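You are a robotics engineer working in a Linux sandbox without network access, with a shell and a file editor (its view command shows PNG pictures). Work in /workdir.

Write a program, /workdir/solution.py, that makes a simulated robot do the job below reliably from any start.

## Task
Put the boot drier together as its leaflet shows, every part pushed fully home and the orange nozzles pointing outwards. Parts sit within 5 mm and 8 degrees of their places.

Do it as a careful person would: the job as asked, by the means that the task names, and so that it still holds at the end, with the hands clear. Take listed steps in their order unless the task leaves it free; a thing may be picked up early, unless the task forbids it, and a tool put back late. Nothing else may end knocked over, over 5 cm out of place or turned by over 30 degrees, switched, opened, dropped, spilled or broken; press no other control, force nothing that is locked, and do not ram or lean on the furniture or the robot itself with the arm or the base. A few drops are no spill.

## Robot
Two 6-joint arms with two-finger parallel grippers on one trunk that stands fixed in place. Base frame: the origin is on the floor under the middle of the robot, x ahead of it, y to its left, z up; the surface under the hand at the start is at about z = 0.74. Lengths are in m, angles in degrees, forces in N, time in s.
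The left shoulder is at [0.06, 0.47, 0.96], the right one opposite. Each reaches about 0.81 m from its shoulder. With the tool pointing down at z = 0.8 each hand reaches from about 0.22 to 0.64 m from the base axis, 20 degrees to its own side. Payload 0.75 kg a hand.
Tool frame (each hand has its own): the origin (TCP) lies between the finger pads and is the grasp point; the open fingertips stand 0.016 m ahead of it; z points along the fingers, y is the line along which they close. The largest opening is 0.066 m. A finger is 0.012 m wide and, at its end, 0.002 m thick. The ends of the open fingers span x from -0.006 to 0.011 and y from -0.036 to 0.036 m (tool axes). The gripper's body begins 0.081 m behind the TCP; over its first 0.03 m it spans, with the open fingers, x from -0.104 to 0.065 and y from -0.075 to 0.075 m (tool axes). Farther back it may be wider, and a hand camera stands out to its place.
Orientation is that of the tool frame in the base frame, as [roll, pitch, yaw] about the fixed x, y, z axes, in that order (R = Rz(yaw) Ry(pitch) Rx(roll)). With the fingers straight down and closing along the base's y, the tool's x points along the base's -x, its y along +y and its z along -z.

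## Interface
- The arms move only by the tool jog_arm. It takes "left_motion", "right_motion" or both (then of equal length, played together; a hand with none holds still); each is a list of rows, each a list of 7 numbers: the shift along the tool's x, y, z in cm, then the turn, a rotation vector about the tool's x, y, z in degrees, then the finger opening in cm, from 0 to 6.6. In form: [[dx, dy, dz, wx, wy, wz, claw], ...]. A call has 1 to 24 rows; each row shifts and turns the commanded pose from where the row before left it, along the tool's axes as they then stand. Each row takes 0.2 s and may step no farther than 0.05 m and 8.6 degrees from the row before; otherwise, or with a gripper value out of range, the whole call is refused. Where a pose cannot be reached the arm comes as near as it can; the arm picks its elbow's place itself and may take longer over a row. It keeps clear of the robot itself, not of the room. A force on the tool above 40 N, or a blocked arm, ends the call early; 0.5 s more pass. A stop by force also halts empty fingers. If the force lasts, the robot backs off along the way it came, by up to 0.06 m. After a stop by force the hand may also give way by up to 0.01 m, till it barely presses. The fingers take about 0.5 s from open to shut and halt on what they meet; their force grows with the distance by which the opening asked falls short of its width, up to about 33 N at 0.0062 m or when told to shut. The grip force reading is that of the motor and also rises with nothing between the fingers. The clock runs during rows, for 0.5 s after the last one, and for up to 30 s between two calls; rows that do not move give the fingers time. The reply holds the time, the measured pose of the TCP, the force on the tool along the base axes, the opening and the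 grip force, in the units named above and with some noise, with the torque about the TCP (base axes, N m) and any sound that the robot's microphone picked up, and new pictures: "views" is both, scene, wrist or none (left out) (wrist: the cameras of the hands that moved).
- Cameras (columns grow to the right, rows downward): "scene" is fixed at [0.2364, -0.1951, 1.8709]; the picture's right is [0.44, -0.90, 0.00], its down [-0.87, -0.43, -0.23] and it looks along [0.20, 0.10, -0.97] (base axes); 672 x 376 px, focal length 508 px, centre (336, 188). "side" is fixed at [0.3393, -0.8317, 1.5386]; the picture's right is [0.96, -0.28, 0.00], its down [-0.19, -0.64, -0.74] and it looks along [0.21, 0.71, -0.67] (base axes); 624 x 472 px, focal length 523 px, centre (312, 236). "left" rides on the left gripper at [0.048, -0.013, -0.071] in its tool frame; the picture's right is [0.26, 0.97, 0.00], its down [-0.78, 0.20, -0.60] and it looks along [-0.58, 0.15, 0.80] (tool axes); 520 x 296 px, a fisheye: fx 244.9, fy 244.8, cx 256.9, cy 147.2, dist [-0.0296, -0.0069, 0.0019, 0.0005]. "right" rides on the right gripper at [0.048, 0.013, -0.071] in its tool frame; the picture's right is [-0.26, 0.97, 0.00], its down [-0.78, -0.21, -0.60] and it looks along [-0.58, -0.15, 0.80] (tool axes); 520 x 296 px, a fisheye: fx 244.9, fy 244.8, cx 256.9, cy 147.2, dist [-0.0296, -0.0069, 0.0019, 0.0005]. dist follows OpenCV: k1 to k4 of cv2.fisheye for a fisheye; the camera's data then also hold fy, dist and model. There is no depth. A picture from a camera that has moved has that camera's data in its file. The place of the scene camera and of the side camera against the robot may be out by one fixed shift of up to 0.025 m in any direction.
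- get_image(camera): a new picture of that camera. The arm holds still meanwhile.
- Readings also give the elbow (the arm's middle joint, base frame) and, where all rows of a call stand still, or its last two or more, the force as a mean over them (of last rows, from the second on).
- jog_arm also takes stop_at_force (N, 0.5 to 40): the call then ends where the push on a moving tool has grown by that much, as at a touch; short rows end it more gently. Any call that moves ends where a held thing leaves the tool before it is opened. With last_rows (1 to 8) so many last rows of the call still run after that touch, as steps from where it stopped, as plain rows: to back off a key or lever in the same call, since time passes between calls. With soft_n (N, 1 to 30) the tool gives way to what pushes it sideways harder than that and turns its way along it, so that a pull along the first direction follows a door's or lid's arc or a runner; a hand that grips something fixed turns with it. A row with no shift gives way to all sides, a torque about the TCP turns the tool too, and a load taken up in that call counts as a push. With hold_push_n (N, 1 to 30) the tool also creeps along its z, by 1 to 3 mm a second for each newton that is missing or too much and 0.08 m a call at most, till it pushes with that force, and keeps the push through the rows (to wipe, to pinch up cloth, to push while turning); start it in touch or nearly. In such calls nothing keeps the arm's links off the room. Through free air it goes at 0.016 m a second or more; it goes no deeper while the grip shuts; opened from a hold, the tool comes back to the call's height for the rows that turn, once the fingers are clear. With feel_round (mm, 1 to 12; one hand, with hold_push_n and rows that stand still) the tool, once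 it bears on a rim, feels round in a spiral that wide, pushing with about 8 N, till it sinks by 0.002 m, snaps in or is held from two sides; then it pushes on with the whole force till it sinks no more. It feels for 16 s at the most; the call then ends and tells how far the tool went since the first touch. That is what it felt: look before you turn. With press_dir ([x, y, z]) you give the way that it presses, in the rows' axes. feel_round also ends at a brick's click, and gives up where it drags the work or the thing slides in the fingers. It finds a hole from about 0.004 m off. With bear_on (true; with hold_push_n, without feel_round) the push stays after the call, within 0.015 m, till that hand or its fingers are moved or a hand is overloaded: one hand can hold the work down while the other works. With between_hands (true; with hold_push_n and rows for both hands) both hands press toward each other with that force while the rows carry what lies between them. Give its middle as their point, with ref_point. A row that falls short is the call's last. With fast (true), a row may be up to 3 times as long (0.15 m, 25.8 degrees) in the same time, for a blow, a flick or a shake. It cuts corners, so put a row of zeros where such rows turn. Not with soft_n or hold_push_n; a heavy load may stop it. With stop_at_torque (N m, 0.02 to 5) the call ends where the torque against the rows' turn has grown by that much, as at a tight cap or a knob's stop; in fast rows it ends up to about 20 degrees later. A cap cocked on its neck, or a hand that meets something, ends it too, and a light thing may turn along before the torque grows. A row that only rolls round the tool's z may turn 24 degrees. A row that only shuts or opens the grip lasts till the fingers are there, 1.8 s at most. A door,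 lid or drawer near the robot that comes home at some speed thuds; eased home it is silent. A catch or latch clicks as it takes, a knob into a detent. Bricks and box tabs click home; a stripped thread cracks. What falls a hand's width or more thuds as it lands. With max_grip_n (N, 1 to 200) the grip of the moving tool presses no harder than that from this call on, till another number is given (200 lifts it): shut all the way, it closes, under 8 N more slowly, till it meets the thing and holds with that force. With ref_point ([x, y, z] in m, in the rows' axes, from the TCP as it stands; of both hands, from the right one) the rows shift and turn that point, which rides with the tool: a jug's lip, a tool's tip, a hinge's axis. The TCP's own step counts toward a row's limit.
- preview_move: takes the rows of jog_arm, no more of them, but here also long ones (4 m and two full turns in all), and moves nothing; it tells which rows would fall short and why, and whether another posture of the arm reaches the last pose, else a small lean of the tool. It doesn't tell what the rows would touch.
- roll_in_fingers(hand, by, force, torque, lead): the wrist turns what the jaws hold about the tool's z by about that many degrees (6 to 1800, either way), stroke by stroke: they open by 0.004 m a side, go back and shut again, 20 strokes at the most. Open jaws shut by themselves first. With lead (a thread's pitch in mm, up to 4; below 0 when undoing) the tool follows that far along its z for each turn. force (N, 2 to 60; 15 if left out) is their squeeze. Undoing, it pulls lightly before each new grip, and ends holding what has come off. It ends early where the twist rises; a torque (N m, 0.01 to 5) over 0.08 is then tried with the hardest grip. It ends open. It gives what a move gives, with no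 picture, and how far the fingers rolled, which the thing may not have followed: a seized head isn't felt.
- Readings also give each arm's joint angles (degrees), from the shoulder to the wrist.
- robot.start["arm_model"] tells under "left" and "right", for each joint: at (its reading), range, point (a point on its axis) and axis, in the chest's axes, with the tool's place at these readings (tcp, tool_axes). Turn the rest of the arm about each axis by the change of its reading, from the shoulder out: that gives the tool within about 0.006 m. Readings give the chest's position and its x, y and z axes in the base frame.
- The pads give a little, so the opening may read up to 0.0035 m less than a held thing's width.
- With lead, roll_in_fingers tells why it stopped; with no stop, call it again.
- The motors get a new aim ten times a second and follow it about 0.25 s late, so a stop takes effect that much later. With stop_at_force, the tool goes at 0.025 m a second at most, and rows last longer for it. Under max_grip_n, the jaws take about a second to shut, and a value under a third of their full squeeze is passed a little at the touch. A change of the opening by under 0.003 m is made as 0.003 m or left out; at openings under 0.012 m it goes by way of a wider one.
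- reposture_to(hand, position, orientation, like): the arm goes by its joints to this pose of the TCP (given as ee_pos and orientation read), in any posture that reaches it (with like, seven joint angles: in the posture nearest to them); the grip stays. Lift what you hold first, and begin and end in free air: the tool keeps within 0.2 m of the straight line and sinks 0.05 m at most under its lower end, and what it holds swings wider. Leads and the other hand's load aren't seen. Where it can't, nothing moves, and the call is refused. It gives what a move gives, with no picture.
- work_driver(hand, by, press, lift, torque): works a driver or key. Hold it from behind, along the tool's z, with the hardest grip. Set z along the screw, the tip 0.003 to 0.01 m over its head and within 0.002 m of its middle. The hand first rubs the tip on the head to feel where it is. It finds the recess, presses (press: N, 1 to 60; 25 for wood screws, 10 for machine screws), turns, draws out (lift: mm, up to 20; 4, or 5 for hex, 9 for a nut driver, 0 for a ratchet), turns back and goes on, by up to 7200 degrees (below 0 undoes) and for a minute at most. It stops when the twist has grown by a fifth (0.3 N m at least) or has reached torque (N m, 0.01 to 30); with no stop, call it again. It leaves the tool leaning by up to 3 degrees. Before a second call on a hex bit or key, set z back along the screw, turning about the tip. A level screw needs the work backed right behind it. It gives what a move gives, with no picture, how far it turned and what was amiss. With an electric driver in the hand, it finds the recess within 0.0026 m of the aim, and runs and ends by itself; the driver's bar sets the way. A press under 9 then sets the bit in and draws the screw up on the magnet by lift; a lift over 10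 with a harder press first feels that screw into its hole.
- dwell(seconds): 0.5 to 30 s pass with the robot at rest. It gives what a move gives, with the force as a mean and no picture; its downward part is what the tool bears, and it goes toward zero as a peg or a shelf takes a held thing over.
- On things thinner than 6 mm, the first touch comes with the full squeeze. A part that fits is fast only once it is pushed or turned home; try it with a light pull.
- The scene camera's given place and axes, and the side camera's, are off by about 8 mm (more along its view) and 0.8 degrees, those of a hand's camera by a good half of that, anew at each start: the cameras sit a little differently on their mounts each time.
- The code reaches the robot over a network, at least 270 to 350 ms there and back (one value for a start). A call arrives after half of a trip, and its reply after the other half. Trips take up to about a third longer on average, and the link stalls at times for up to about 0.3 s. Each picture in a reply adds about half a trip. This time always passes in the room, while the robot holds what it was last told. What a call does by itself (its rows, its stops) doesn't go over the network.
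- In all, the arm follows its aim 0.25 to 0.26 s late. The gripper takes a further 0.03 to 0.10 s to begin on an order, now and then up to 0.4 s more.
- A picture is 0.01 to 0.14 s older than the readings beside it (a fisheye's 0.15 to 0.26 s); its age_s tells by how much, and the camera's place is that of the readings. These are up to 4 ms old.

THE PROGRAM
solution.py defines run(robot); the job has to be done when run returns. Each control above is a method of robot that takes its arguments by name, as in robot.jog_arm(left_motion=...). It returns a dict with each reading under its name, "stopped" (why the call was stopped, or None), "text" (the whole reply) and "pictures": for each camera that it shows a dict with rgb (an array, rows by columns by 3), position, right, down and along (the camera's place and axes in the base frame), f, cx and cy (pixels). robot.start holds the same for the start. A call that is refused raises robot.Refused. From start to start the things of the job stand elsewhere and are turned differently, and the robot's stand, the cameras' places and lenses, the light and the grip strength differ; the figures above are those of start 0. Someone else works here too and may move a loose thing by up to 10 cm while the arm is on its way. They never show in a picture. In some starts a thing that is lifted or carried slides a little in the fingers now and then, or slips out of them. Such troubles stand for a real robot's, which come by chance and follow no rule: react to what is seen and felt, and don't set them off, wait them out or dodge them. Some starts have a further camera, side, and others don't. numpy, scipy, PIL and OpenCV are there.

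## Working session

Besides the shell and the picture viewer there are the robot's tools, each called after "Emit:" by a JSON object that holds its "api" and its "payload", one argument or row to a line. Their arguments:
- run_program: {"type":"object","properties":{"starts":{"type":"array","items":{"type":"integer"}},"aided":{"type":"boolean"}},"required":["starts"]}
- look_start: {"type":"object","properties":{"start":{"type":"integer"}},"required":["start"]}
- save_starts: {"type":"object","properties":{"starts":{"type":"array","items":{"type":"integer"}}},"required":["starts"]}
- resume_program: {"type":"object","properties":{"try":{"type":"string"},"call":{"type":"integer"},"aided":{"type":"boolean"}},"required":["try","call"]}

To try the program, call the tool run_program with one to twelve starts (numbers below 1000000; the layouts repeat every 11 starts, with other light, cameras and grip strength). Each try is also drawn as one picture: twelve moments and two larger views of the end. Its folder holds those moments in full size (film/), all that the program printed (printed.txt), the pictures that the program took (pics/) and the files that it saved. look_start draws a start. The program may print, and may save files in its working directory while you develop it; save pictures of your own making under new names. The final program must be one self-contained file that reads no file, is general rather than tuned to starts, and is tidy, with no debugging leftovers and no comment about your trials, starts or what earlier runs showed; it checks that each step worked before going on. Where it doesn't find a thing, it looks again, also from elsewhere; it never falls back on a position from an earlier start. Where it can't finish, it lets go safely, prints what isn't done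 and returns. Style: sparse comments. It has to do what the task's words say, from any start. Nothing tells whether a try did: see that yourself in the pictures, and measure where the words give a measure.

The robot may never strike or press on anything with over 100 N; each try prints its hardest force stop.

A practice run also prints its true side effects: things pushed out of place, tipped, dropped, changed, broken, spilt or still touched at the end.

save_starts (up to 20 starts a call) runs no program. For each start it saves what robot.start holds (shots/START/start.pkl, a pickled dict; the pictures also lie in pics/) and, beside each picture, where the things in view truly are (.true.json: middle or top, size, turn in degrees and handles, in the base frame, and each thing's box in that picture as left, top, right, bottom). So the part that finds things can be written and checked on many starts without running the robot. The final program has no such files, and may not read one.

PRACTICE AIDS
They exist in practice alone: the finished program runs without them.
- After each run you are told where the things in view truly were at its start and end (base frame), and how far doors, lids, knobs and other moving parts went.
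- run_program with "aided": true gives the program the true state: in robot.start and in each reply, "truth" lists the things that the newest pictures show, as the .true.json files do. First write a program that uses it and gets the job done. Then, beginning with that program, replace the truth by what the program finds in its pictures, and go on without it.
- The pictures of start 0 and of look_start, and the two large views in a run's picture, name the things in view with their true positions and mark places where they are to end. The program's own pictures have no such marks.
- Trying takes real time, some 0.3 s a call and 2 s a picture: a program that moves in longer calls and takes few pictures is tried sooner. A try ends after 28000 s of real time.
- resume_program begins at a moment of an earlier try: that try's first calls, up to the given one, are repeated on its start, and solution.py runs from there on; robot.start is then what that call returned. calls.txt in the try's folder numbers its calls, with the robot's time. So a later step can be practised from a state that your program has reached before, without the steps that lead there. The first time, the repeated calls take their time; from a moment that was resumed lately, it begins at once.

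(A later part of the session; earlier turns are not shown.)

```bash
cd /workdir && ls && wc -l lib/*.py && python tmp/ev.py 034 | cut -c1-220
```

```text
build.py
doc.txt
head.py
lib
old
pics
runs
shots
solution.py
src
start0
stress.txt
stress2.txt
stress3.txt
tmp
tools.py
   129 lib/a_geometry.py
   169 lib/b_shapes.py
   110 lib/c_belief.py
   244 lib/d_vision.py
    87 lib/dev.py
   220 lib/e_arm.py
   331 lib/f_world.py
   191 lib/g_plan.py
   520 lib/h_job.py
  2001 total
034_start82 [786] h h h | 88:fil 2.7 r ok1 z-1.5 | 129:lon 0.0 l ok1 z-0.5 
   168:lon 0.0 l 180:DROP long pipe 0.05 [0.596 0.227 0.785] 182:TROUBLE test drop 183:forget long pipe [0.597 0.226 0.791] | 195:lon 0.0 l ok1 z-0.5 
   231:noz 0.5 r 246:DROP nozzle 0.98 [0.359 0.024 0.975] 248:TROUBLE test drop 249:forget nozzle [0.359 0.024 0.976] 
   275:noz 2.3 r 276:OFF [-0.052  1.731 -3.321  0.307  1.622 -0.406] q [ 32.618  62.202  31.204 316:Jnoz[-1,0,1,1,33,7] ok1 z1.4 | 316:noz 11.1 l ok1 z-0.6 | 356:sho 1.3 l ok1 z-0. 
   393:sho 0.0 l F ok1 z-0.2 
   429:pad 1.8 r 443:DROP paddle 0.78 [ 0.213 -0.043  0.951] 445:TROUBLE test drop 446:forget paddle [ 0.214 -0.042  0.952] 460:forget paddle [ 0.2   -0.081  0.742] 538:TROUBLE not found: paddle 622:TROUBLE not found: pa
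034_start83 [763] h h h h h 104:forget base [0.3   0.102 0.74 ] 126:FLIP h h h | 187:fil 5.0 r ok1 z-2.1 
   230:lon 0.0 l F ok1 z0.2 
   269:lon 0.0 l 280:Jlon[0,0,-17,-11,0,-1] 283:DROP long pipe 0.32 [0.521 0.204 0.805] 285:TROUBLE test drop 286:forget long pipe [0.52  0.203 0.807] 
   295:lon 2.9 l 309:Jlon[-2,0,0,0,74,-9] ok1 z-0.4 | 328:noz 7.2 r ok1 z0.6 | 375:noz 1.1 r ok1 z-1.1 
   408:sho 1.4 l 422:DROP short pipe 0.72 [ 0.213 -0.02   0.94 ] 424:TROUBLE test drop 425:forget short pipe [ 0.213 -0.021  0.941] 515:TROUBLE not found: short pipe 599:TROUBLE not found: short pipe 682:TROUBLE not foun
034_start84 [761] h h h h h 
   113:fil 11.2 r 127:DROP filter 0.91 [ 0.348 -0.017  0.844] 129:TROUBLE test drop 130:forget filter [ 0.349 -0.019  0.845] 
   142:fil 2.5 l 180:Jfil[0,0,-2,-3,10,6] ok1 z-2. | 180:lon 0.0 l ok1 z-0. 
   225:lon 0.0 l F ok1 z0.2 
   255:noz 2.4 r 272:DROP nozzle 1 [0.335 0.062 0.99 ] 274:TROUBLE test drop 275:forget nozzle [0.335 0.064 0.978] | 290:noz 3.6 r ok1 z-0.5 
   319:noz 50.8 r 332:SET DOWN 32.1 [ 0.25  -0.209  0.758] 90.0 29.999999999999996 
   346:noz 20.2 r 356:Jnoz[1,-1,2,-33,-127,-14] 356:SET DOWN 31.8 [ 0.269 -0.288  0.758] 90.0 0.0 
   366:noz 25.4 r 375:Jnoz[1,0,2,-36,-149,-9] 375:SET DOWN 31.8 [ 0.412 -0.432  0.758] 90.0 -120.00000000000001 378:Jnoz[-1,1,1,151,100,15] 
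   388:noz 30.0 r 395:TROUBLE the right arm did not get there: something is in its way 
   398:noz 33.1 r 405:TROUBLE the right arm did not get there: something is in its way 
   408:noz 36.2 r 410:Jpad[6,-3,0,1,-4,49] 415:TROUBLE the right arm did not get there: something is in its way 
   418:noz 39.2 r 420:Jpad[0,-4,-1,0,-14,65] 423:TROUBLE the right arm did not get there: something is in its way 
   426:noz 40.0 r 434:TROUBLE the right arm did not get there: something is in its way 
   437:noz 41.2 r 446:Jnoz[1,-7,0,383,-22,32] 446:SET DOWN 29.9 [ 0.269 -0.378  0.758] 90.0 0.0 
   459:noz 41.2 r 468:SET DOWN 32.9 [ 0.31  -0.451  0.758] 90.0 -149.99999999999997 
   479:noz 41.1 r 488:SET DOWN 32.6 [ 0.31  -0.451  0.758] 90.0 -149.99999999999997 
   500:noz 41.9 r 509:SET DOWN 33.5 [ 0.269 -0.288  0.758] 90.0 0.0 512:Jnoz[0,1,0,83,14,0] 
   521:noz 41.8 r 530:SET DOWN 14.4 [ 0.381 -0.42   0.74 ] 0.0 180.0 | 544:noz 0.0 r ok1 z-1.2 | 576:sho 1.3 l ok1 z1. | 620:sho 0.0 l ok1 z0.4 
   652:pad 1.8 r 665:DROP paddle 0.47 [ 0.271 -0.124  0.956] 667:TROUBLE test drop 668:forget paddle [ 0.27  -0.122  0.958] | 677:pad 3.0 r ok1 z-0.6 
   709:pad 6.9 r ok1 z-0.7 749:CHECK  
034_start85 [384] h h h h h h h 
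   135:fil 3.2 r F 173:TROUBLE the filter jammed on its way home 177:Jfil[0,-19,7,-475,-4,2] ok1 z-1.3 
   204:lon 0.0 l 219:DROP long pipe 0.07 [0.59  0.253 0.787] 221:TROUBLE test drop 224:Jlon[0,2,-40,11,4,2] ok1 z-0.5 
   244:lon 0.0 l F ok1 z-0.4 
   285:noz 0.2 r 298:DROP nozzle 0.88 [ 0.424 -0.068  0.951] 300:TROUBLE test drop 301:forget nozzle [ 0.425 -0.069  0.951] 308:Jlon[0,0,1,-6,-5,9] | 315:noz 0.3 r ok1 z0.1 
   350:noz 25.1 r 358:forget nozzle [ 0.399 -0.073  0.761] 368:TROUBLE no way to take the nozzle 370:TROUBLE no way to take the nozzle 373:TROUBLE no way to take the nozzle 375:TROUBLE no way to take the nozzle 377:TROUB
034_start86 [684] h h h h 
   95:fil 9.3 r 108:DROP filter 0.84 [ 0.416 -0.056  0.864] 110:TROUBLE test drop 111:forget filter [ 0.416 -0.057  0.863] 129:forget filter [ 0.404 -0.055  0.741] 178:TROUBLE no way to take the filter 
   180:fil 47.0 r 192:SET DOWN 2006.1 [ 0.272 -0.207  0.747] 88.18335843806533 36.54937269913134 
   205:fil 29.3 r 216:SET DOWN 15.1 [ 0.37 -0.42  0.74] 0.0 119.99999999999999 | 231:fil 2.5 r ok1 z-2.1 | 274:lon 0.0 l ok1 z0.5 | 320:lon 0.0 l ok1 z-0. 
   354:noz 1.8 r F B ok1 z0.1 | 410:noz 0.1 r ok1 z-0.5 | 446:sho 1.3 l ok1 z0.6 
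   483:sho 0.0 l 498:DROP short pipe 1 [0.248 0.059 0.855] 500:TROUBLE test drop 501:forget short pipe [0.25  0.057 0.856] 510:Jfil[-1,0,1,-4,18,13] | 510:sho 0.0 l ok1 z0.6 
   545:pad 1.7 r 557:DROP paddle 0 [ 0.473 -0.224  0.789] 559:TROUBLE test drop 560:forget paddle [ 0.472 -0.224  0.789] 
   567:pad 3.0 r F ok1 z-0.5 
   610:pad 29.1 r 622:SET DOWN 21.0 [ 0.242 -0.42   0.761] 99.61302586709472 -90.00000000000001 623:DROP paddle 0.72 [ 0.365 -0.359  0.824] 625:TROUBLE test drop 626:forget paddle [ 0.365 -0.36   0.824] 633:Jpad[7,7,-6,5
   633:pad 13.3 r 
   636:pad 13.9 r 
   641:pad 15.6 r ok1 z0. 677:CHECK  
034_start87 [214] 19:Jpad[-16,-15,-3,9,-10,-68] 19:forget nozzle [ 0.553 -0.21   0.76 ] h h h h h h h h 
   167:fil 5.1 r 177:DROP filter 1 [ 0.292 -0.008  0.836] 179:TROUBLE test drop 180:forget filter [ 0.292 -0.008  0.837] 194:forget filter [ 0.3   -0.009  0.787] 198:TROUBLE no way to take the filter 200:TROUBLE no way t
```

```bash
cd /workdir && cat lib/h_job.py
```

```text
from g_plan import *
from dev import checkpoint, report, truth_of  # dev

# ---------------------------------------------------------------- the job

WORKPLACE = shift((0.297, -0.015, TABLE)) @ turn(Z, -91)
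SURVEY = [(0.56, 0.04), (0.55, 0.33), (0.55, -0.25), (0.47, -0.15), (0.55, 0.22), (0.52, -0.42), (0.55, 0.45), (0.63, -0.22),
          (0.36, -0.25), (0.36, 0.25), (0.33, 0.0), (0.45, -0.56), (0.45, 0.56)]
FILTER_FOOT, SOCKET = 20.0, 17.8
SEATED = spread((0.9, 0.9, 2.5), (0.5, 0.5, 1.5))
ALIGNED = np.array([0.7, 0.7, 1.5, 14, 14, 14]) / 1000
OFFSETS = np.stack(np.meshgrid(*[np.arange(-16, 17) / 4000] * 2), -1).reshape(-1, 2)


class Trouble(Exception):
    pass


class Step:
    """One line of the leaflet: a kind of part, its place on its support (mm), and the step that it stands on."""

    def __init__(self, kind, place, below=None, yaw=0):
        self.kind, self.place, self.below, self.part = kind, shift(np.array(place) / 1000) @ turn(Z, yaw), below, None
        self.depth = (BASE_TOP - FILTER_FOOT if kind is FILTER else SOCKET) / 1000


def leaflet():
    steps = [Step(FILTER, (0, 0, FILTER_FOOT))]
    for pipe, height, y, head in ((LONG_PIPE, LONG, 40, NOZZLE), (SHORT_PIPE, SHORT, -40, PADDLE)):
        pipes = [Step(pipe, (x, y, BASE_TOP + SPIGOT - SOCKET)) for x in (70, -70)]
        steps += pipes + [Step(head, (0, 0, height - SOCKET), below, yaw) for below, yaw in zip(pipes[::-1], (180, 0))]
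    return steps


def overhang(T):
    """How much nearer to the trays than at the workplace the base is, with the corner that leads on the way there."""
    left = gap(WORKPLACE, T)
    return left[1] + max(-0.12 * left[5] * np.sign(left[0]), -0.008)


def enters(offset):
    """The chance that a part set down this far aside goes in, for each place that the opening may truly have."""
    return np.prod(np.clip((0.0018 - np.abs(OFFSETS - offset)) / 0.001, 0, 0.95), axis=-1)


class Job:
    def __init__(self, robot):
        self.world, self.steps = World(robot), leaflet()
        self.belief, self.arms = self.world.belief, self.world.arms
        self.eyes = []
        self.calibrated = {arm for side, arm in self.arms.items() if self.world.calibrate(arm, View(robot.start["pictures"][side], arm.eye))}
        self.begun, self.checked, self.base_too_far, self.patience = False, False, True, 14

    @property
    def base(self):
        return (self.world.of(BASE) + [None])[0]

    # ------------------------------------------------------------ moving

    def check(self, arm, moved):
        if not moved:
            raise Trouble(f"the {arm.side} arm did not get there: {arm.reply['stopped'] or 'something is in its way'}")

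    def go(self, arm, q, alone=True):
        if arm.adrift:
            arm.anchor()
        if alone and Room(self.world, arm).near_other(q):
            self.park(arm.other)
        path = Room(self.world, arm).route(q)
        if path is None:
            raise Trouble(f"no free way for the {arm.side} arm")
        self.check(arm, arm.follow(path))

    def park(self, arm):
        q = arm.solve(shift((0.3, np.sign(arm.chain.shoulder[1]) * 0.47, 1.08)) @ DOWN)[0]
        if np.abs(q - arm.q).max() > 5:
            self.go(arm, q, alone=False)

    def slide(self, arm, T):
        self.check(arm, arm.slide(T))

    # ------------------------------------------------------------ looking

    def look(self, arm, search=False):
        world = self.world
        if arm.held:
            self.belief.loosen(arm.held, world.slack(arm.held, 0.4, 0.7))
        view = world.shoot(arm)
        self.eyes.append(arm.eye.T[:3, 3])
        if arm not in self.calibrated and not arm.held and world.calibrate(arm, view):
            self.calibrated.add(arm)
        seen, known = world.track(view), self.base
        for part in list(world.parts):
            if part in world.parts and part.misses >= 2 + part.seated and not world.held(part):
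                world.forget(part)
        self.base_too_far |= self.base is None
        if search:
            world.detect(view, world.missing())
            world.map_cloth(view)
        if self.base and (self.base in seen or self.base is not known):
            world.face_base(view, self.base)
        return seen

    def inspect(self, point, reach, tilts, arms=None, search=True, alone=True):
        """Looks at a point from a fresh direction, with the nearer free hand that can."""
        for arm in arms or sorted(self.arms.values(), key=lambda a: np.linalg.norm(a.chain.shoulder - point)):
            for q in viewpoints(self.world, arm, point, reach, tilts, self.eyes[-8:], alone) if not arm.held else ():
                if Room(self.world, arm, alone=alone).route(q) is not None:
                    arm.opening = OPEN
                    self.go(arm, q, alone)
                    return self.look(arm, search)
        return []

    def survey(self, kinds, first=()):
        """Looks about until all parts of these kinds are found and no part is in doubt. False if none was."""
        world = self.world
        near = [T[:2, 3] for kind, T in world.hints[::-1] for _ in range(3)][:6]
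        spots = [*first, *near, *SURVEY, *near, *SURVEY]
        for looks in range(len(spots) + 14):
            doubtful = [p for p in world.parts if p.sightings < 1 and not world.held(p)]
            if spots and any(kind in kinds for kind in world.missing()):
                self.inspect(np.r_[spots.pop(0)[:2], TABLE + 0.045], 0.34, (20, 32, 44))
            elif doubtful:
                part = max(doubtful, key=lambda p: len(p.line()))
                self.inspect(apply(part.T, part.shape.middle), 0.28, (15, 30, 45))
                part.misses += part.sightings < 1
                if part.misses >= 2 + part.seated:
                    world.forget(part)
            else:
                break
        lost = [kind.name for kind in world.missing() if kind in kinds]
        if lost:
            self.patience -= 3
            raise Trouble("not found: " + ", ".join(lost))
        if not world.missing():
            world.hints = []
        return looks > 0

    def begin(self):
        for arm in sorted(self.arms.values(), key=lambda a: -abs(a.hand.T[1, 3])):
            self.park(arm)
        for arm in self.arms.values():
            self.inspect(np.r_[SURVEY[0], TABLE + 0.045], 0.34, (32, 44), [arm])
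        self.survey(KINDS, SURVEY[1:3])
        self.world.map_trays()
        for _ in range(3):
            if self.base and np.linalg.norm(self.world.rearward) < 1.2:
                self.inspect(apply(self.base.T, BASE.shape.middle), 0.3, (50, 60))
        self.begun = True
        report(self)  # dev

    # ------------------------------------------------------------ taking and leaving

    def take(self, pick):
        """Closes a hand on a part. False if the part was not where it was thought to be."""
        _, arm, part, k, angle = pick
        kind, planned, opening = part.kind, part.T, OPEN if angle else part.kind.openings[k]
        grasp = lambda back=0.0: askew(part.T @ kind.grasps[k], angle) @ shift(-Z * back)
        part.shunned[arm.side] += 3 * kind.alike(k)
        arm.opening = OPEN
        self.go(arm, arm.solve(grasp(BACK + 0.03 * Room(self.world, arm).allows(grasp(BACK + 0.03))))[0])
        for back in (BACK * 0.6, 0.0):
            self.belief.loosen(part, self.world.slack(part, 0.5, 0.5))
            seen, moved = part in self.look(arm), gap(planned, part.T)
            if not seen or np.linalg.norm(moved[:3]) > 0.02 or np.linalg.norm(moved[3:]) > 0.15:
                part.sightings *= seen
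                self.slide(arm, arm.hand.T @ shift(-Z * BACK * (0.4 - back / BACK / 1.5)))
                return False
            if arm.opening != opening:
                arm.grip(opening)
            self.slide(arm, grasp(back))
            arm.settle(grasp(back), grasp(back)[:3, 3], np.array([1.5, 1.5, 1.5, 25, 25, 25]) / 1000, 2)
        trace("grasp miss", arm.miss(grasp(), grasp()[:3, 3]) * 1000)  # dev
        arm.grip(0.0)
        trace("gripped", kind.name, arm.width, kind.widths[k], arm.reply[arm.side + "_grasp_force"])  # dev
        if not -0.005 < arm.width - kind.widths[k] < 0.003:
            self.withdraw(arm, opening)
            part.sightings = 0
            raise Trouble(f"missed the {kind.name}")
        if angle:
            self.world.put(part, None, grasp() @ inv(kind.grasps[k]), spread(4, 5))
        part.shunned[arm.side] -= 3 * kind.alike(k)
        return True

    def hold(self, arm, part, k):
        """From now on the part rides with the hand, flat between its pads."""
        self.belief.loosen(part, self.world.slack(part, 2, 4) + spread(0.3, 1))
        self.belief.hang(part, arm.hand)
        arm.held, part.hidden_below, part.grasp, A = part, -1.0, k, adjoint(part.kind.grasps[k])
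        self.belief.assume(arm.hand, part, arm.hand.T @ inv(part.kind.grasps[k]), A @ spread((20, 0.7, 20), (1, 30, 1)) @ A.T)

    def lift(self, arm):
        """Draws the held part straight up, off its peg or out of its seat, even if it slides in the fingers."""
        height = arm.held.T[2, 3] + RISE
        for _ in range(2):
            self.slide(arm, shift(Z * (height - arm.held.T[2, 3])) @ arm.hand.T)
            self.look(arm)
            if arm.held.T[2, 3] > height - 0.012:
                break

    def withdraw(self, arm, opening):
        arm.relax()
        arm.grip(opening)
        self.slide(arm, arm.hand.T @ shift(-Z * BACK))

    def leave(self, arm, support, T, cov):
        """Lets go of a part that has come to stand at about T, and looks whether it stays."""
        part, arm.held = arm.held, None
        self.world.put(part, support, T, cov)
        self.withdraw(arm, part.kind.openings[part.grasp])
        self.look(arm)

    def put_aside(self, arm, seats=()):
        """Sets the held part down on the table, where it can be taken anew."""
        part, spots = arm.held, lay_bys(self.world, arm.held)
        plan = Plan(self.world, part, seats, spots)
        plan.left = np.where(np.arange(len(plan.left)) < len(seats), np.inf, np.minimum(plan.left, 1000))
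        plan.add_as_held(spots, 2000)
        cost, n = plan.place(arm)
        if not np.isfinite(cost):
            raise Trouble(f"nowhere to put the {part.kind.name}")
        T, part.setbacks = plan.places[n], 0
        trace("SET DOWN", round(cost, 1), T[:3, 3], lean(T), heading(T[:, 0]))  # dev
        self.go(arm, arm.solve(shift(Z * RISE) @ T @ inv(part.value))[0])
        self.look(arm)
        arm.settle(shift(Z * 0.025) @ T @ inv(part.value), T[:3, 3], 2 * ALIGNED)
        for up in np.arange(0.015, -0.012, -0.005):
            if arm.force[2] > TOUCH or not arm.push(shift(Z * up) @ T @ inv(part.value), np.zeros(3), T[:3, 3], CREEP):
                break
            trace("  lower", (gap(T, part.T) * 1000).round(1), arm.force)  # dev
        part.rest = part.kind.rest_of(T)
        self.leave(arm, None, shift((part.T - T)[:3, 3] * [1, 1, 0]) @ T, world_spread(T, (3, 3, 1), (1, 1, 3)))

    # ------------------------------------------------------------ the base

    def fetch_base(self):
        """Draws the base a stretch over the table: first in, past the trays, then aside to where both hands reach it."""
        base, left = self.base, gap(WORKPLACE, self.base.T)
        trace("base left", left)  # dev
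        if abs(left[0]) < 0.016 and abs(left[1]) < 0.01 and abs(left[5]) < 0.1:
            self.base_too_far = False
            return
        aside = overhang(base.T) < 0.012
        goal = WORKPLACE if aside else WORKPLACE @ shift((left[0] - np.clip(left[0], -0.005, 0.005), -0.005, 0))
        pick, way = haulage(self.world, base, [base.T, *between(base.T, goal, 0.045 if aside else 0.055)][:4])
        if not way:
            self.base_too_far = False
            raise Trouble("no hand can draw the base")
        trace("haul", pick.arm.side, aside, round(pick.cost, 1), *BASE.grasps[pick.grasp][:3, :0:-1].T, len(way))  # dev
        if self.take(pick):
            self.haul(pick.arm, base, way, 0.018 if aside else np.inf)
            self.withdraw(pick.arm, BASE.openings[pick.grasp])
            self.belief.loosen(base, self.world.slack(base, 2, 2))
            self.look(pick.arm)

    def haul(self, arm, base, way, leeway):
        hold, pull = inv(base.T) @ arm.hand.T, 9.0
        for T in way:
            before, left = arm.hand.T @ inv(hold), (T @ hold - arm.hand.T)[:3, 3] * [1, 1, 0]
            moving = arm.push(T @ hold, pull * unit(left) + 2 * Z, arm.hand.T[:3, 3], SLOW)
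            pull = np.clip(pull + 300 * (T @ hold - arm.hand.T)[:3, 3] @ unit(left), 3, 22)
            base.value = base.value @ small(gap(before, arm.hand.T @ inv(hold)) * [1, 1, 0, 0, 0, 1])
            self.belief.loosen(base, self.world.slack(base, 4, 4 if moving else 10))
            self.belief.refresh()
            seen = base in self.look(arm)
            crept = gap(hold, inv(base.T) @ arm.hand.T)
            trace("hauled", (gap(base.T, T) * 1000).round(), "crept", (crept * 1000).round(), arm.force, arm.width, round(pull, 1))  # dev
            if not (moving and seen) or np.linalg.norm(crept[:3]) > 0.006 or overhang(base.T) > leeway:
                break

    # ------------------------------------------------------------ fitting

    def support(self, step):
        return step.below.part if step.below else self.base

    def seats(self, step):
        """The poses in which a step's part may end."""
        support = self.support(step)
        if support not in self.world.parts:
            raise Trouble(f"lost sight of what the {step.kind.name} goes on")
        T = support.T @ turn(Z, 180 * (support.T[:3, 0] @ self.base.T[:3, 0] < 0)) @ step.place
        return T @ turn(Z, np.array([0, 180][:1 + step.kind.twofold]))

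    def fetch(self, step):
        """Picks up a part for a step; failing that, one that stands in its way."""
        world, seats = self.world, self.seats(step)
        loose = [p for p in world.of(step.kind) if not p.seated]
        pick = cheapest(Plan(world, p, seats).pick() for p in loose)
        if pick.cost > 1.5 * REGRASP:
            pick = cheapest(Plan(world, p, seats, lay_bys(world, p)).pick(range(-48, 49, 12)) for p in loose)
        if not np.isfinite(pick.cost):
            pick, self.patience = cheapest(clear_away(world, p) for p in loose), self.patience - 1
        if not np.isfinite(pick.cost):
            loose[0].sightings, self.base_too_far = 0, True
            raise Trouble(f"no way to take the {step.kind.name}")
        trace("FETCH", pick.part.kind.name, round(pick.cost, 1), pick.arm.side, pick.part.T[:3, 3], int(lean(pick.part.T)), pick.part.kind.grasps[pick.grasp][:3, 2], pick.part.kind.openings[pick.grasp], "askew", pick.angle)  # dev
        if self.take(pick):
            self.hold(pick.arm, pick.part, pick.grasp)
            self.lift(pick.arm)

    def deliver(self, arm, step):
        """Brings the held part to its seat, or else to where it can be taken anew."""
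        part, seats = arm.held, self.seats(step)
        cost, n = Plan(self.world, part, seats).place(arm)
        if not np.isfinite(cost) or part.setbacks > 1:
            part.shunned[arm.side] += 5 * part.kind.alike(part.grasp)
            return self.put_aside(arm, seats)
        trace("DELIVER", part.kind.name, round(cost, 1))  # dev
        seat = lambda: self.seats(step)[n]
        self.go(arm, arm.solve(shift(Z * (step.depth + 0.035)) @ seat() @ inv(part.value))[0])
        self.belief.loosen(part, self.world.slack(part, 1, 2))
        self.look(arm)
        self.enter(arm, step, seat)
        self.press_home(arm, seat)
        part.seated, step.part, self.checked = True, part, False
        self.leave(arm, self.support(step), seat(), SEATED)
        trace("SEATED", part.kind.name, part.sightings, (gap(seat(), part.T) * 1000).round(1), truth_of(part))  # dev

    def hover(self, arm, step, target, looks):
        """Brings the held part's foot to a pose, by sight."""
        part = arm.held
        for _ in range(looks):
            for doubted in [p for p in (part, self.support(step), self.base) if p and p.misses]:
                doubted.sightings = 0
                part.setbacks += part.misses > 1
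                raise Trouble(f"the {doubted.kind.name} is not where it was")
            self.check(arm, arm.settle(target() @ inv(part.value), target()[:3, 3], ALIGNED))
            self.look(arm)
            miss = arm.miss(target() @ inv(part.value), target()[:3, 3])
            trace("hover", (miss * 1000).round(1))  # dev
            if np.all(np.abs(miss) < 1.5 * ALIGNED):
                break

    def watch(self, arm):
        """Has the free hand look at the held part's foot from the side."""
        self.belief.loosen(arm.held, spread(1.5, 1))
        self.inspect(arm.held.T[:3, 3], 0.2, (50, 62, 74), [arm.other], search=False, alone=False)
        self.park(arm.other)

    def sink(self, arm, seat, offset, force):
        """Pushes the held part straight down toward an offset from its seat, and returns the offset that it gets to."""
        part = arm.held
        arm.push(seat() @ shift(offset) @ inv(part.value), -Z * force, part.T[:3, 3], CREEP)
        trace("  sink", round(offset[2] * 1000, 1), round(force), (gap(seat(), part.T) * 1000).round(1), arm.force, arm.width)  # dev
        self.check(arm, arm.width > EMPTY)
        return gap(seat(), part.T)[:3]

    def enter(self, arm, step, seat):
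        """Sets the held part into its opening. Where it lands on the rim, feels round, then tries the next likeliest place."""
        part, chance = arm.held, np.exp(-0.5 * (OFFSETS ** 2).sum(1) / 0.002 ** 2)
        inside = lambda at: at[2] < step.depth - 0.006 and np.linalg.norm(at[:2] - aside) < 0.0055
        for attempt in range(8):
            aside = OFFSETS[np.argmax([chance @ enters(offset) for offset in OFFSETS])]
            above = lambda up: seat() @ shift((*aside, step.depth + up))
            self.hover(arm, step, lambda: above(0.009), 3 if attempt == 0 else 2)
            if attempt in (2, 4, 6):
                self.watch(arm)
            for up in (0.0055, 0.003):
                arm.settle(above(up) @ inv(part.value), above(up)[:3, 3], ALIGNED, 2 if up > 0.004 else 5)
            start = gap(seat(), part.T)[:2]
            trace("plunge", attempt, aside * 1000, (gap(seat(), part.T) * 1000).round(1), "doubt", (np.sqrt(np.diag(self.belief.doubt(self.support(step), part))) * 1000).round(1))  # dev
            checkpoint(self)  # dev
            for force in (0, 4, 11, 17)[:2 + 2 * (part.kind is FILTER or attempt > 3)]:
                at = self.sink(arm, seat, np.r_[aside, step.depth - 0.008], force)
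                if inside(at):
                    return
                if np.linalg.norm(at[:2] - aside) > 0.0025 + 0.4 * max(step.depth - 0.002 - at[2], 0):
                    break
            chance *= (1 - 0.8 * enters(start)) * (1 - enters(at[:2]))
            if part.kind is not NOZZLE:  # a long pipe would only sway along with it
                arm.feel()
                self.check(arm, arm.width > EMPTY)
            self.belief.loosen(part, self.world.slack(part, 1, 3))
            self.look(arm)
            trace("  felt", (gap(seat(), part.T) * 1000).round(1), arm.force, truth_of(part), truth_of(self.support(step)))  # dev
            if inside(gap(seat(), part.T)):
                return
            trace("  blocked")  # dev
            arm.relax()
            self.slide(arm, shift(Z * (step.depth + 0.012 - gap(seat(), part.T)[2])) @ arm.hand.T)
            arm.anchor()
        part.setbacks += 2
        raise Trouble(f"the {part.kind.name} would not go in")

    def press_home(self, arm, seat):
        """Pushes on, harder wherever the part stops, until it bears a firm push or the fingers slide on it."""
        at, force = gap(seat(), arm.held.T)[:3], 4.0
        for _ in range(25):
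            before, at = at, self.sink(arm, seat, np.r_[at[:2] * 0.7, min(max(at[2] - 0.008, 0), at[2])], force)
            if at[2] < -0.0055 or np.linalg.norm(at[:2]) > 0.007 or np.linalg.norm(arm.force) > 34 or arm.reply["stopped"]:
                break
            if before[2] - at[2] < 0.002:
                firm = min(21 if at[2] < 0.002 else 29, arm.squeeze)
                if arm.force[2] > firm or force > 42:
                    break
                force += np.clip(firm + 2 - np.linalg.norm(arm.force), 3, 10)
        if not arm.reply["stopped"]:
            at = self.sink(arm, seat, at, 2)
        if at[2] > 0.006:
            arm.held.setbacks += 1
            raise Trouble(f"the {arm.held.kind.name} jammed on its way home")

    # ------------------------------------------------------------ the whole

    def is_home(self, step):
        off = min((gap(T, step.part.T) for T in self.seats(step)), key=lambda d: np.linalg.norm(d[3:]))
        return abs(off[2]) < 0.003 and np.linalg.norm(off[:2]) < 0.004 and np.linalg.norm(off[3:]) < 0.1

    def check_assembly(self):
        """Looks the finished drier over afresh, with both hands."""
        for part in self.world.parts:
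            part.sightings = 0
        middle = apply(self.base.T, Z * 0.13)
        for arm in self.arms.values():
            self.inspect(middle, 0.32, (35, 50), [arm], search=False)
        self.checked = True
        trace("CHECK", *[f"{s.part.kind.name[:3]}{s.part.sightings}{(min((gap(T, s.part.T) for T in self.seats(s)), key=lambda d: np.linalg.norm(d[3:])) * 1000).round().astype(int).tolist()}".replace(' ', '') for s in self.steps])  # dev

    def audit(self):
        """Takes back the steps whose parts are gone or not home. Parts that were lost with the base ride on it."""
        world, moved = self.world, []
        for step in [s for s in self.steps if s.part and self.base]:
            part, support = step.part, self.support(step)
            if support and (support is not part.parent or support in moved):
                world.put(part, support, support.T @ part.value, SEATED)
                moved.append(part)
            elif part not in world.parts:
                world.hints.append((part.kind, part.T))
                step.part = None
            elif not self.is_home(step) and not world.laden(part):
                trace("NOT HOME", part.kind.name, part.doubted)  # dev
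                if part.doubted:
                    part.seated, step.part = False, None
                part.sightings, part.doubted = 0, not part.doubted

    def recover(self):
        """Takes stock after something has gone wrong, and draws the hands back from whatever they touch."""
        world = self.world
        for arm in self.arms.values():
            part = arm.held
            if part:
                arm.grip(0.0)
            if part and arm.width < EMPTY:
                print(f"the {part.kind.name} slipped out of the fingers")
                arm.held, world.dropped = None, True
                world.forget(part)
                world.hints += [(part.kind, shift(-Z * down) @ part.T) for down in (RISE, 0.02, 0)]
                for other in world.parts:
                    other.sightings *= bool(np.linalg.norm((other.T - part.T)[:2, 3]) > 0.16)
            if arm.force[2] < TOUCH and Room(world, arm).clearance(arm.q[None])[0][0] > 0.012:
                continue
            if arm.held:
                arm.relax()
                self.lift(arm)
            else:
                self.withdraw(arm, arm.opening if arm.opening or arm.width < EMPTY else min(OPEN, arm.width + 0.016))

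    def advance(self):
        """Does the next thing that is needed. True once all is done."""
        self.audit()
        step = next((s for s in self.steps if s.part is None), None)
        holder = next((arm for arm in self.arms.values() if arm.held), None)
        if not self.begun:
            self.begin()
        elif self.survey([BASE] if holder else [BASE, step.kind] if step else KINDS):
            pass
        elif step is None and not self.checked:
            self.check_assembly()
        elif step is None:
            return True
        elif holder and holder.held.kind is step.kind:
            self.deliver(holder, step)
        elif holder:
            self.put_aside(holder)
        elif self.base_too_far:
            self.fetch_base()
        else:
            self.fetch(step)
        return False

    def finish(self):
        """Puts down whatever is still held, and takes the hands away."""
        for arm in self.arms.values():
            if arm.held:
                self.put_aside(arm)
        for arm in self.arms.values():
            self.park(arm)
        return True

    def persist(self, task, rounds):
        """Repeats a task until it tells that it is done, with a recovery after each trouble."""
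        shaken = False
        for _ in range(rounds):
            checkpoint(self)  # dev
            try:
                if shaken:
                    shaken = False
                    self.recover()
                if task():
                    return True
            except (Trouble, self.world.robot.Refused) as trouble:
                print(trouble)
                trace("TROUBLE", trouble)  # dev
                shaken, self.patience = True, self.patience - 1
                if self.patience < 0:
                    break
        return False

    def work(self):
        done = self.persist(self.advance, 150)
        self.patience = 3
        self.persist(self.recover, 1)
        if not self.persist(self.finish, 4):
            print("the hands could not be cleared away")
        if not done:
            print("not done:", ", ".join(s.kind.name for s in self.steps if s.part is None) or "the last check")


def run(robot):
    Job(robot).work()
```

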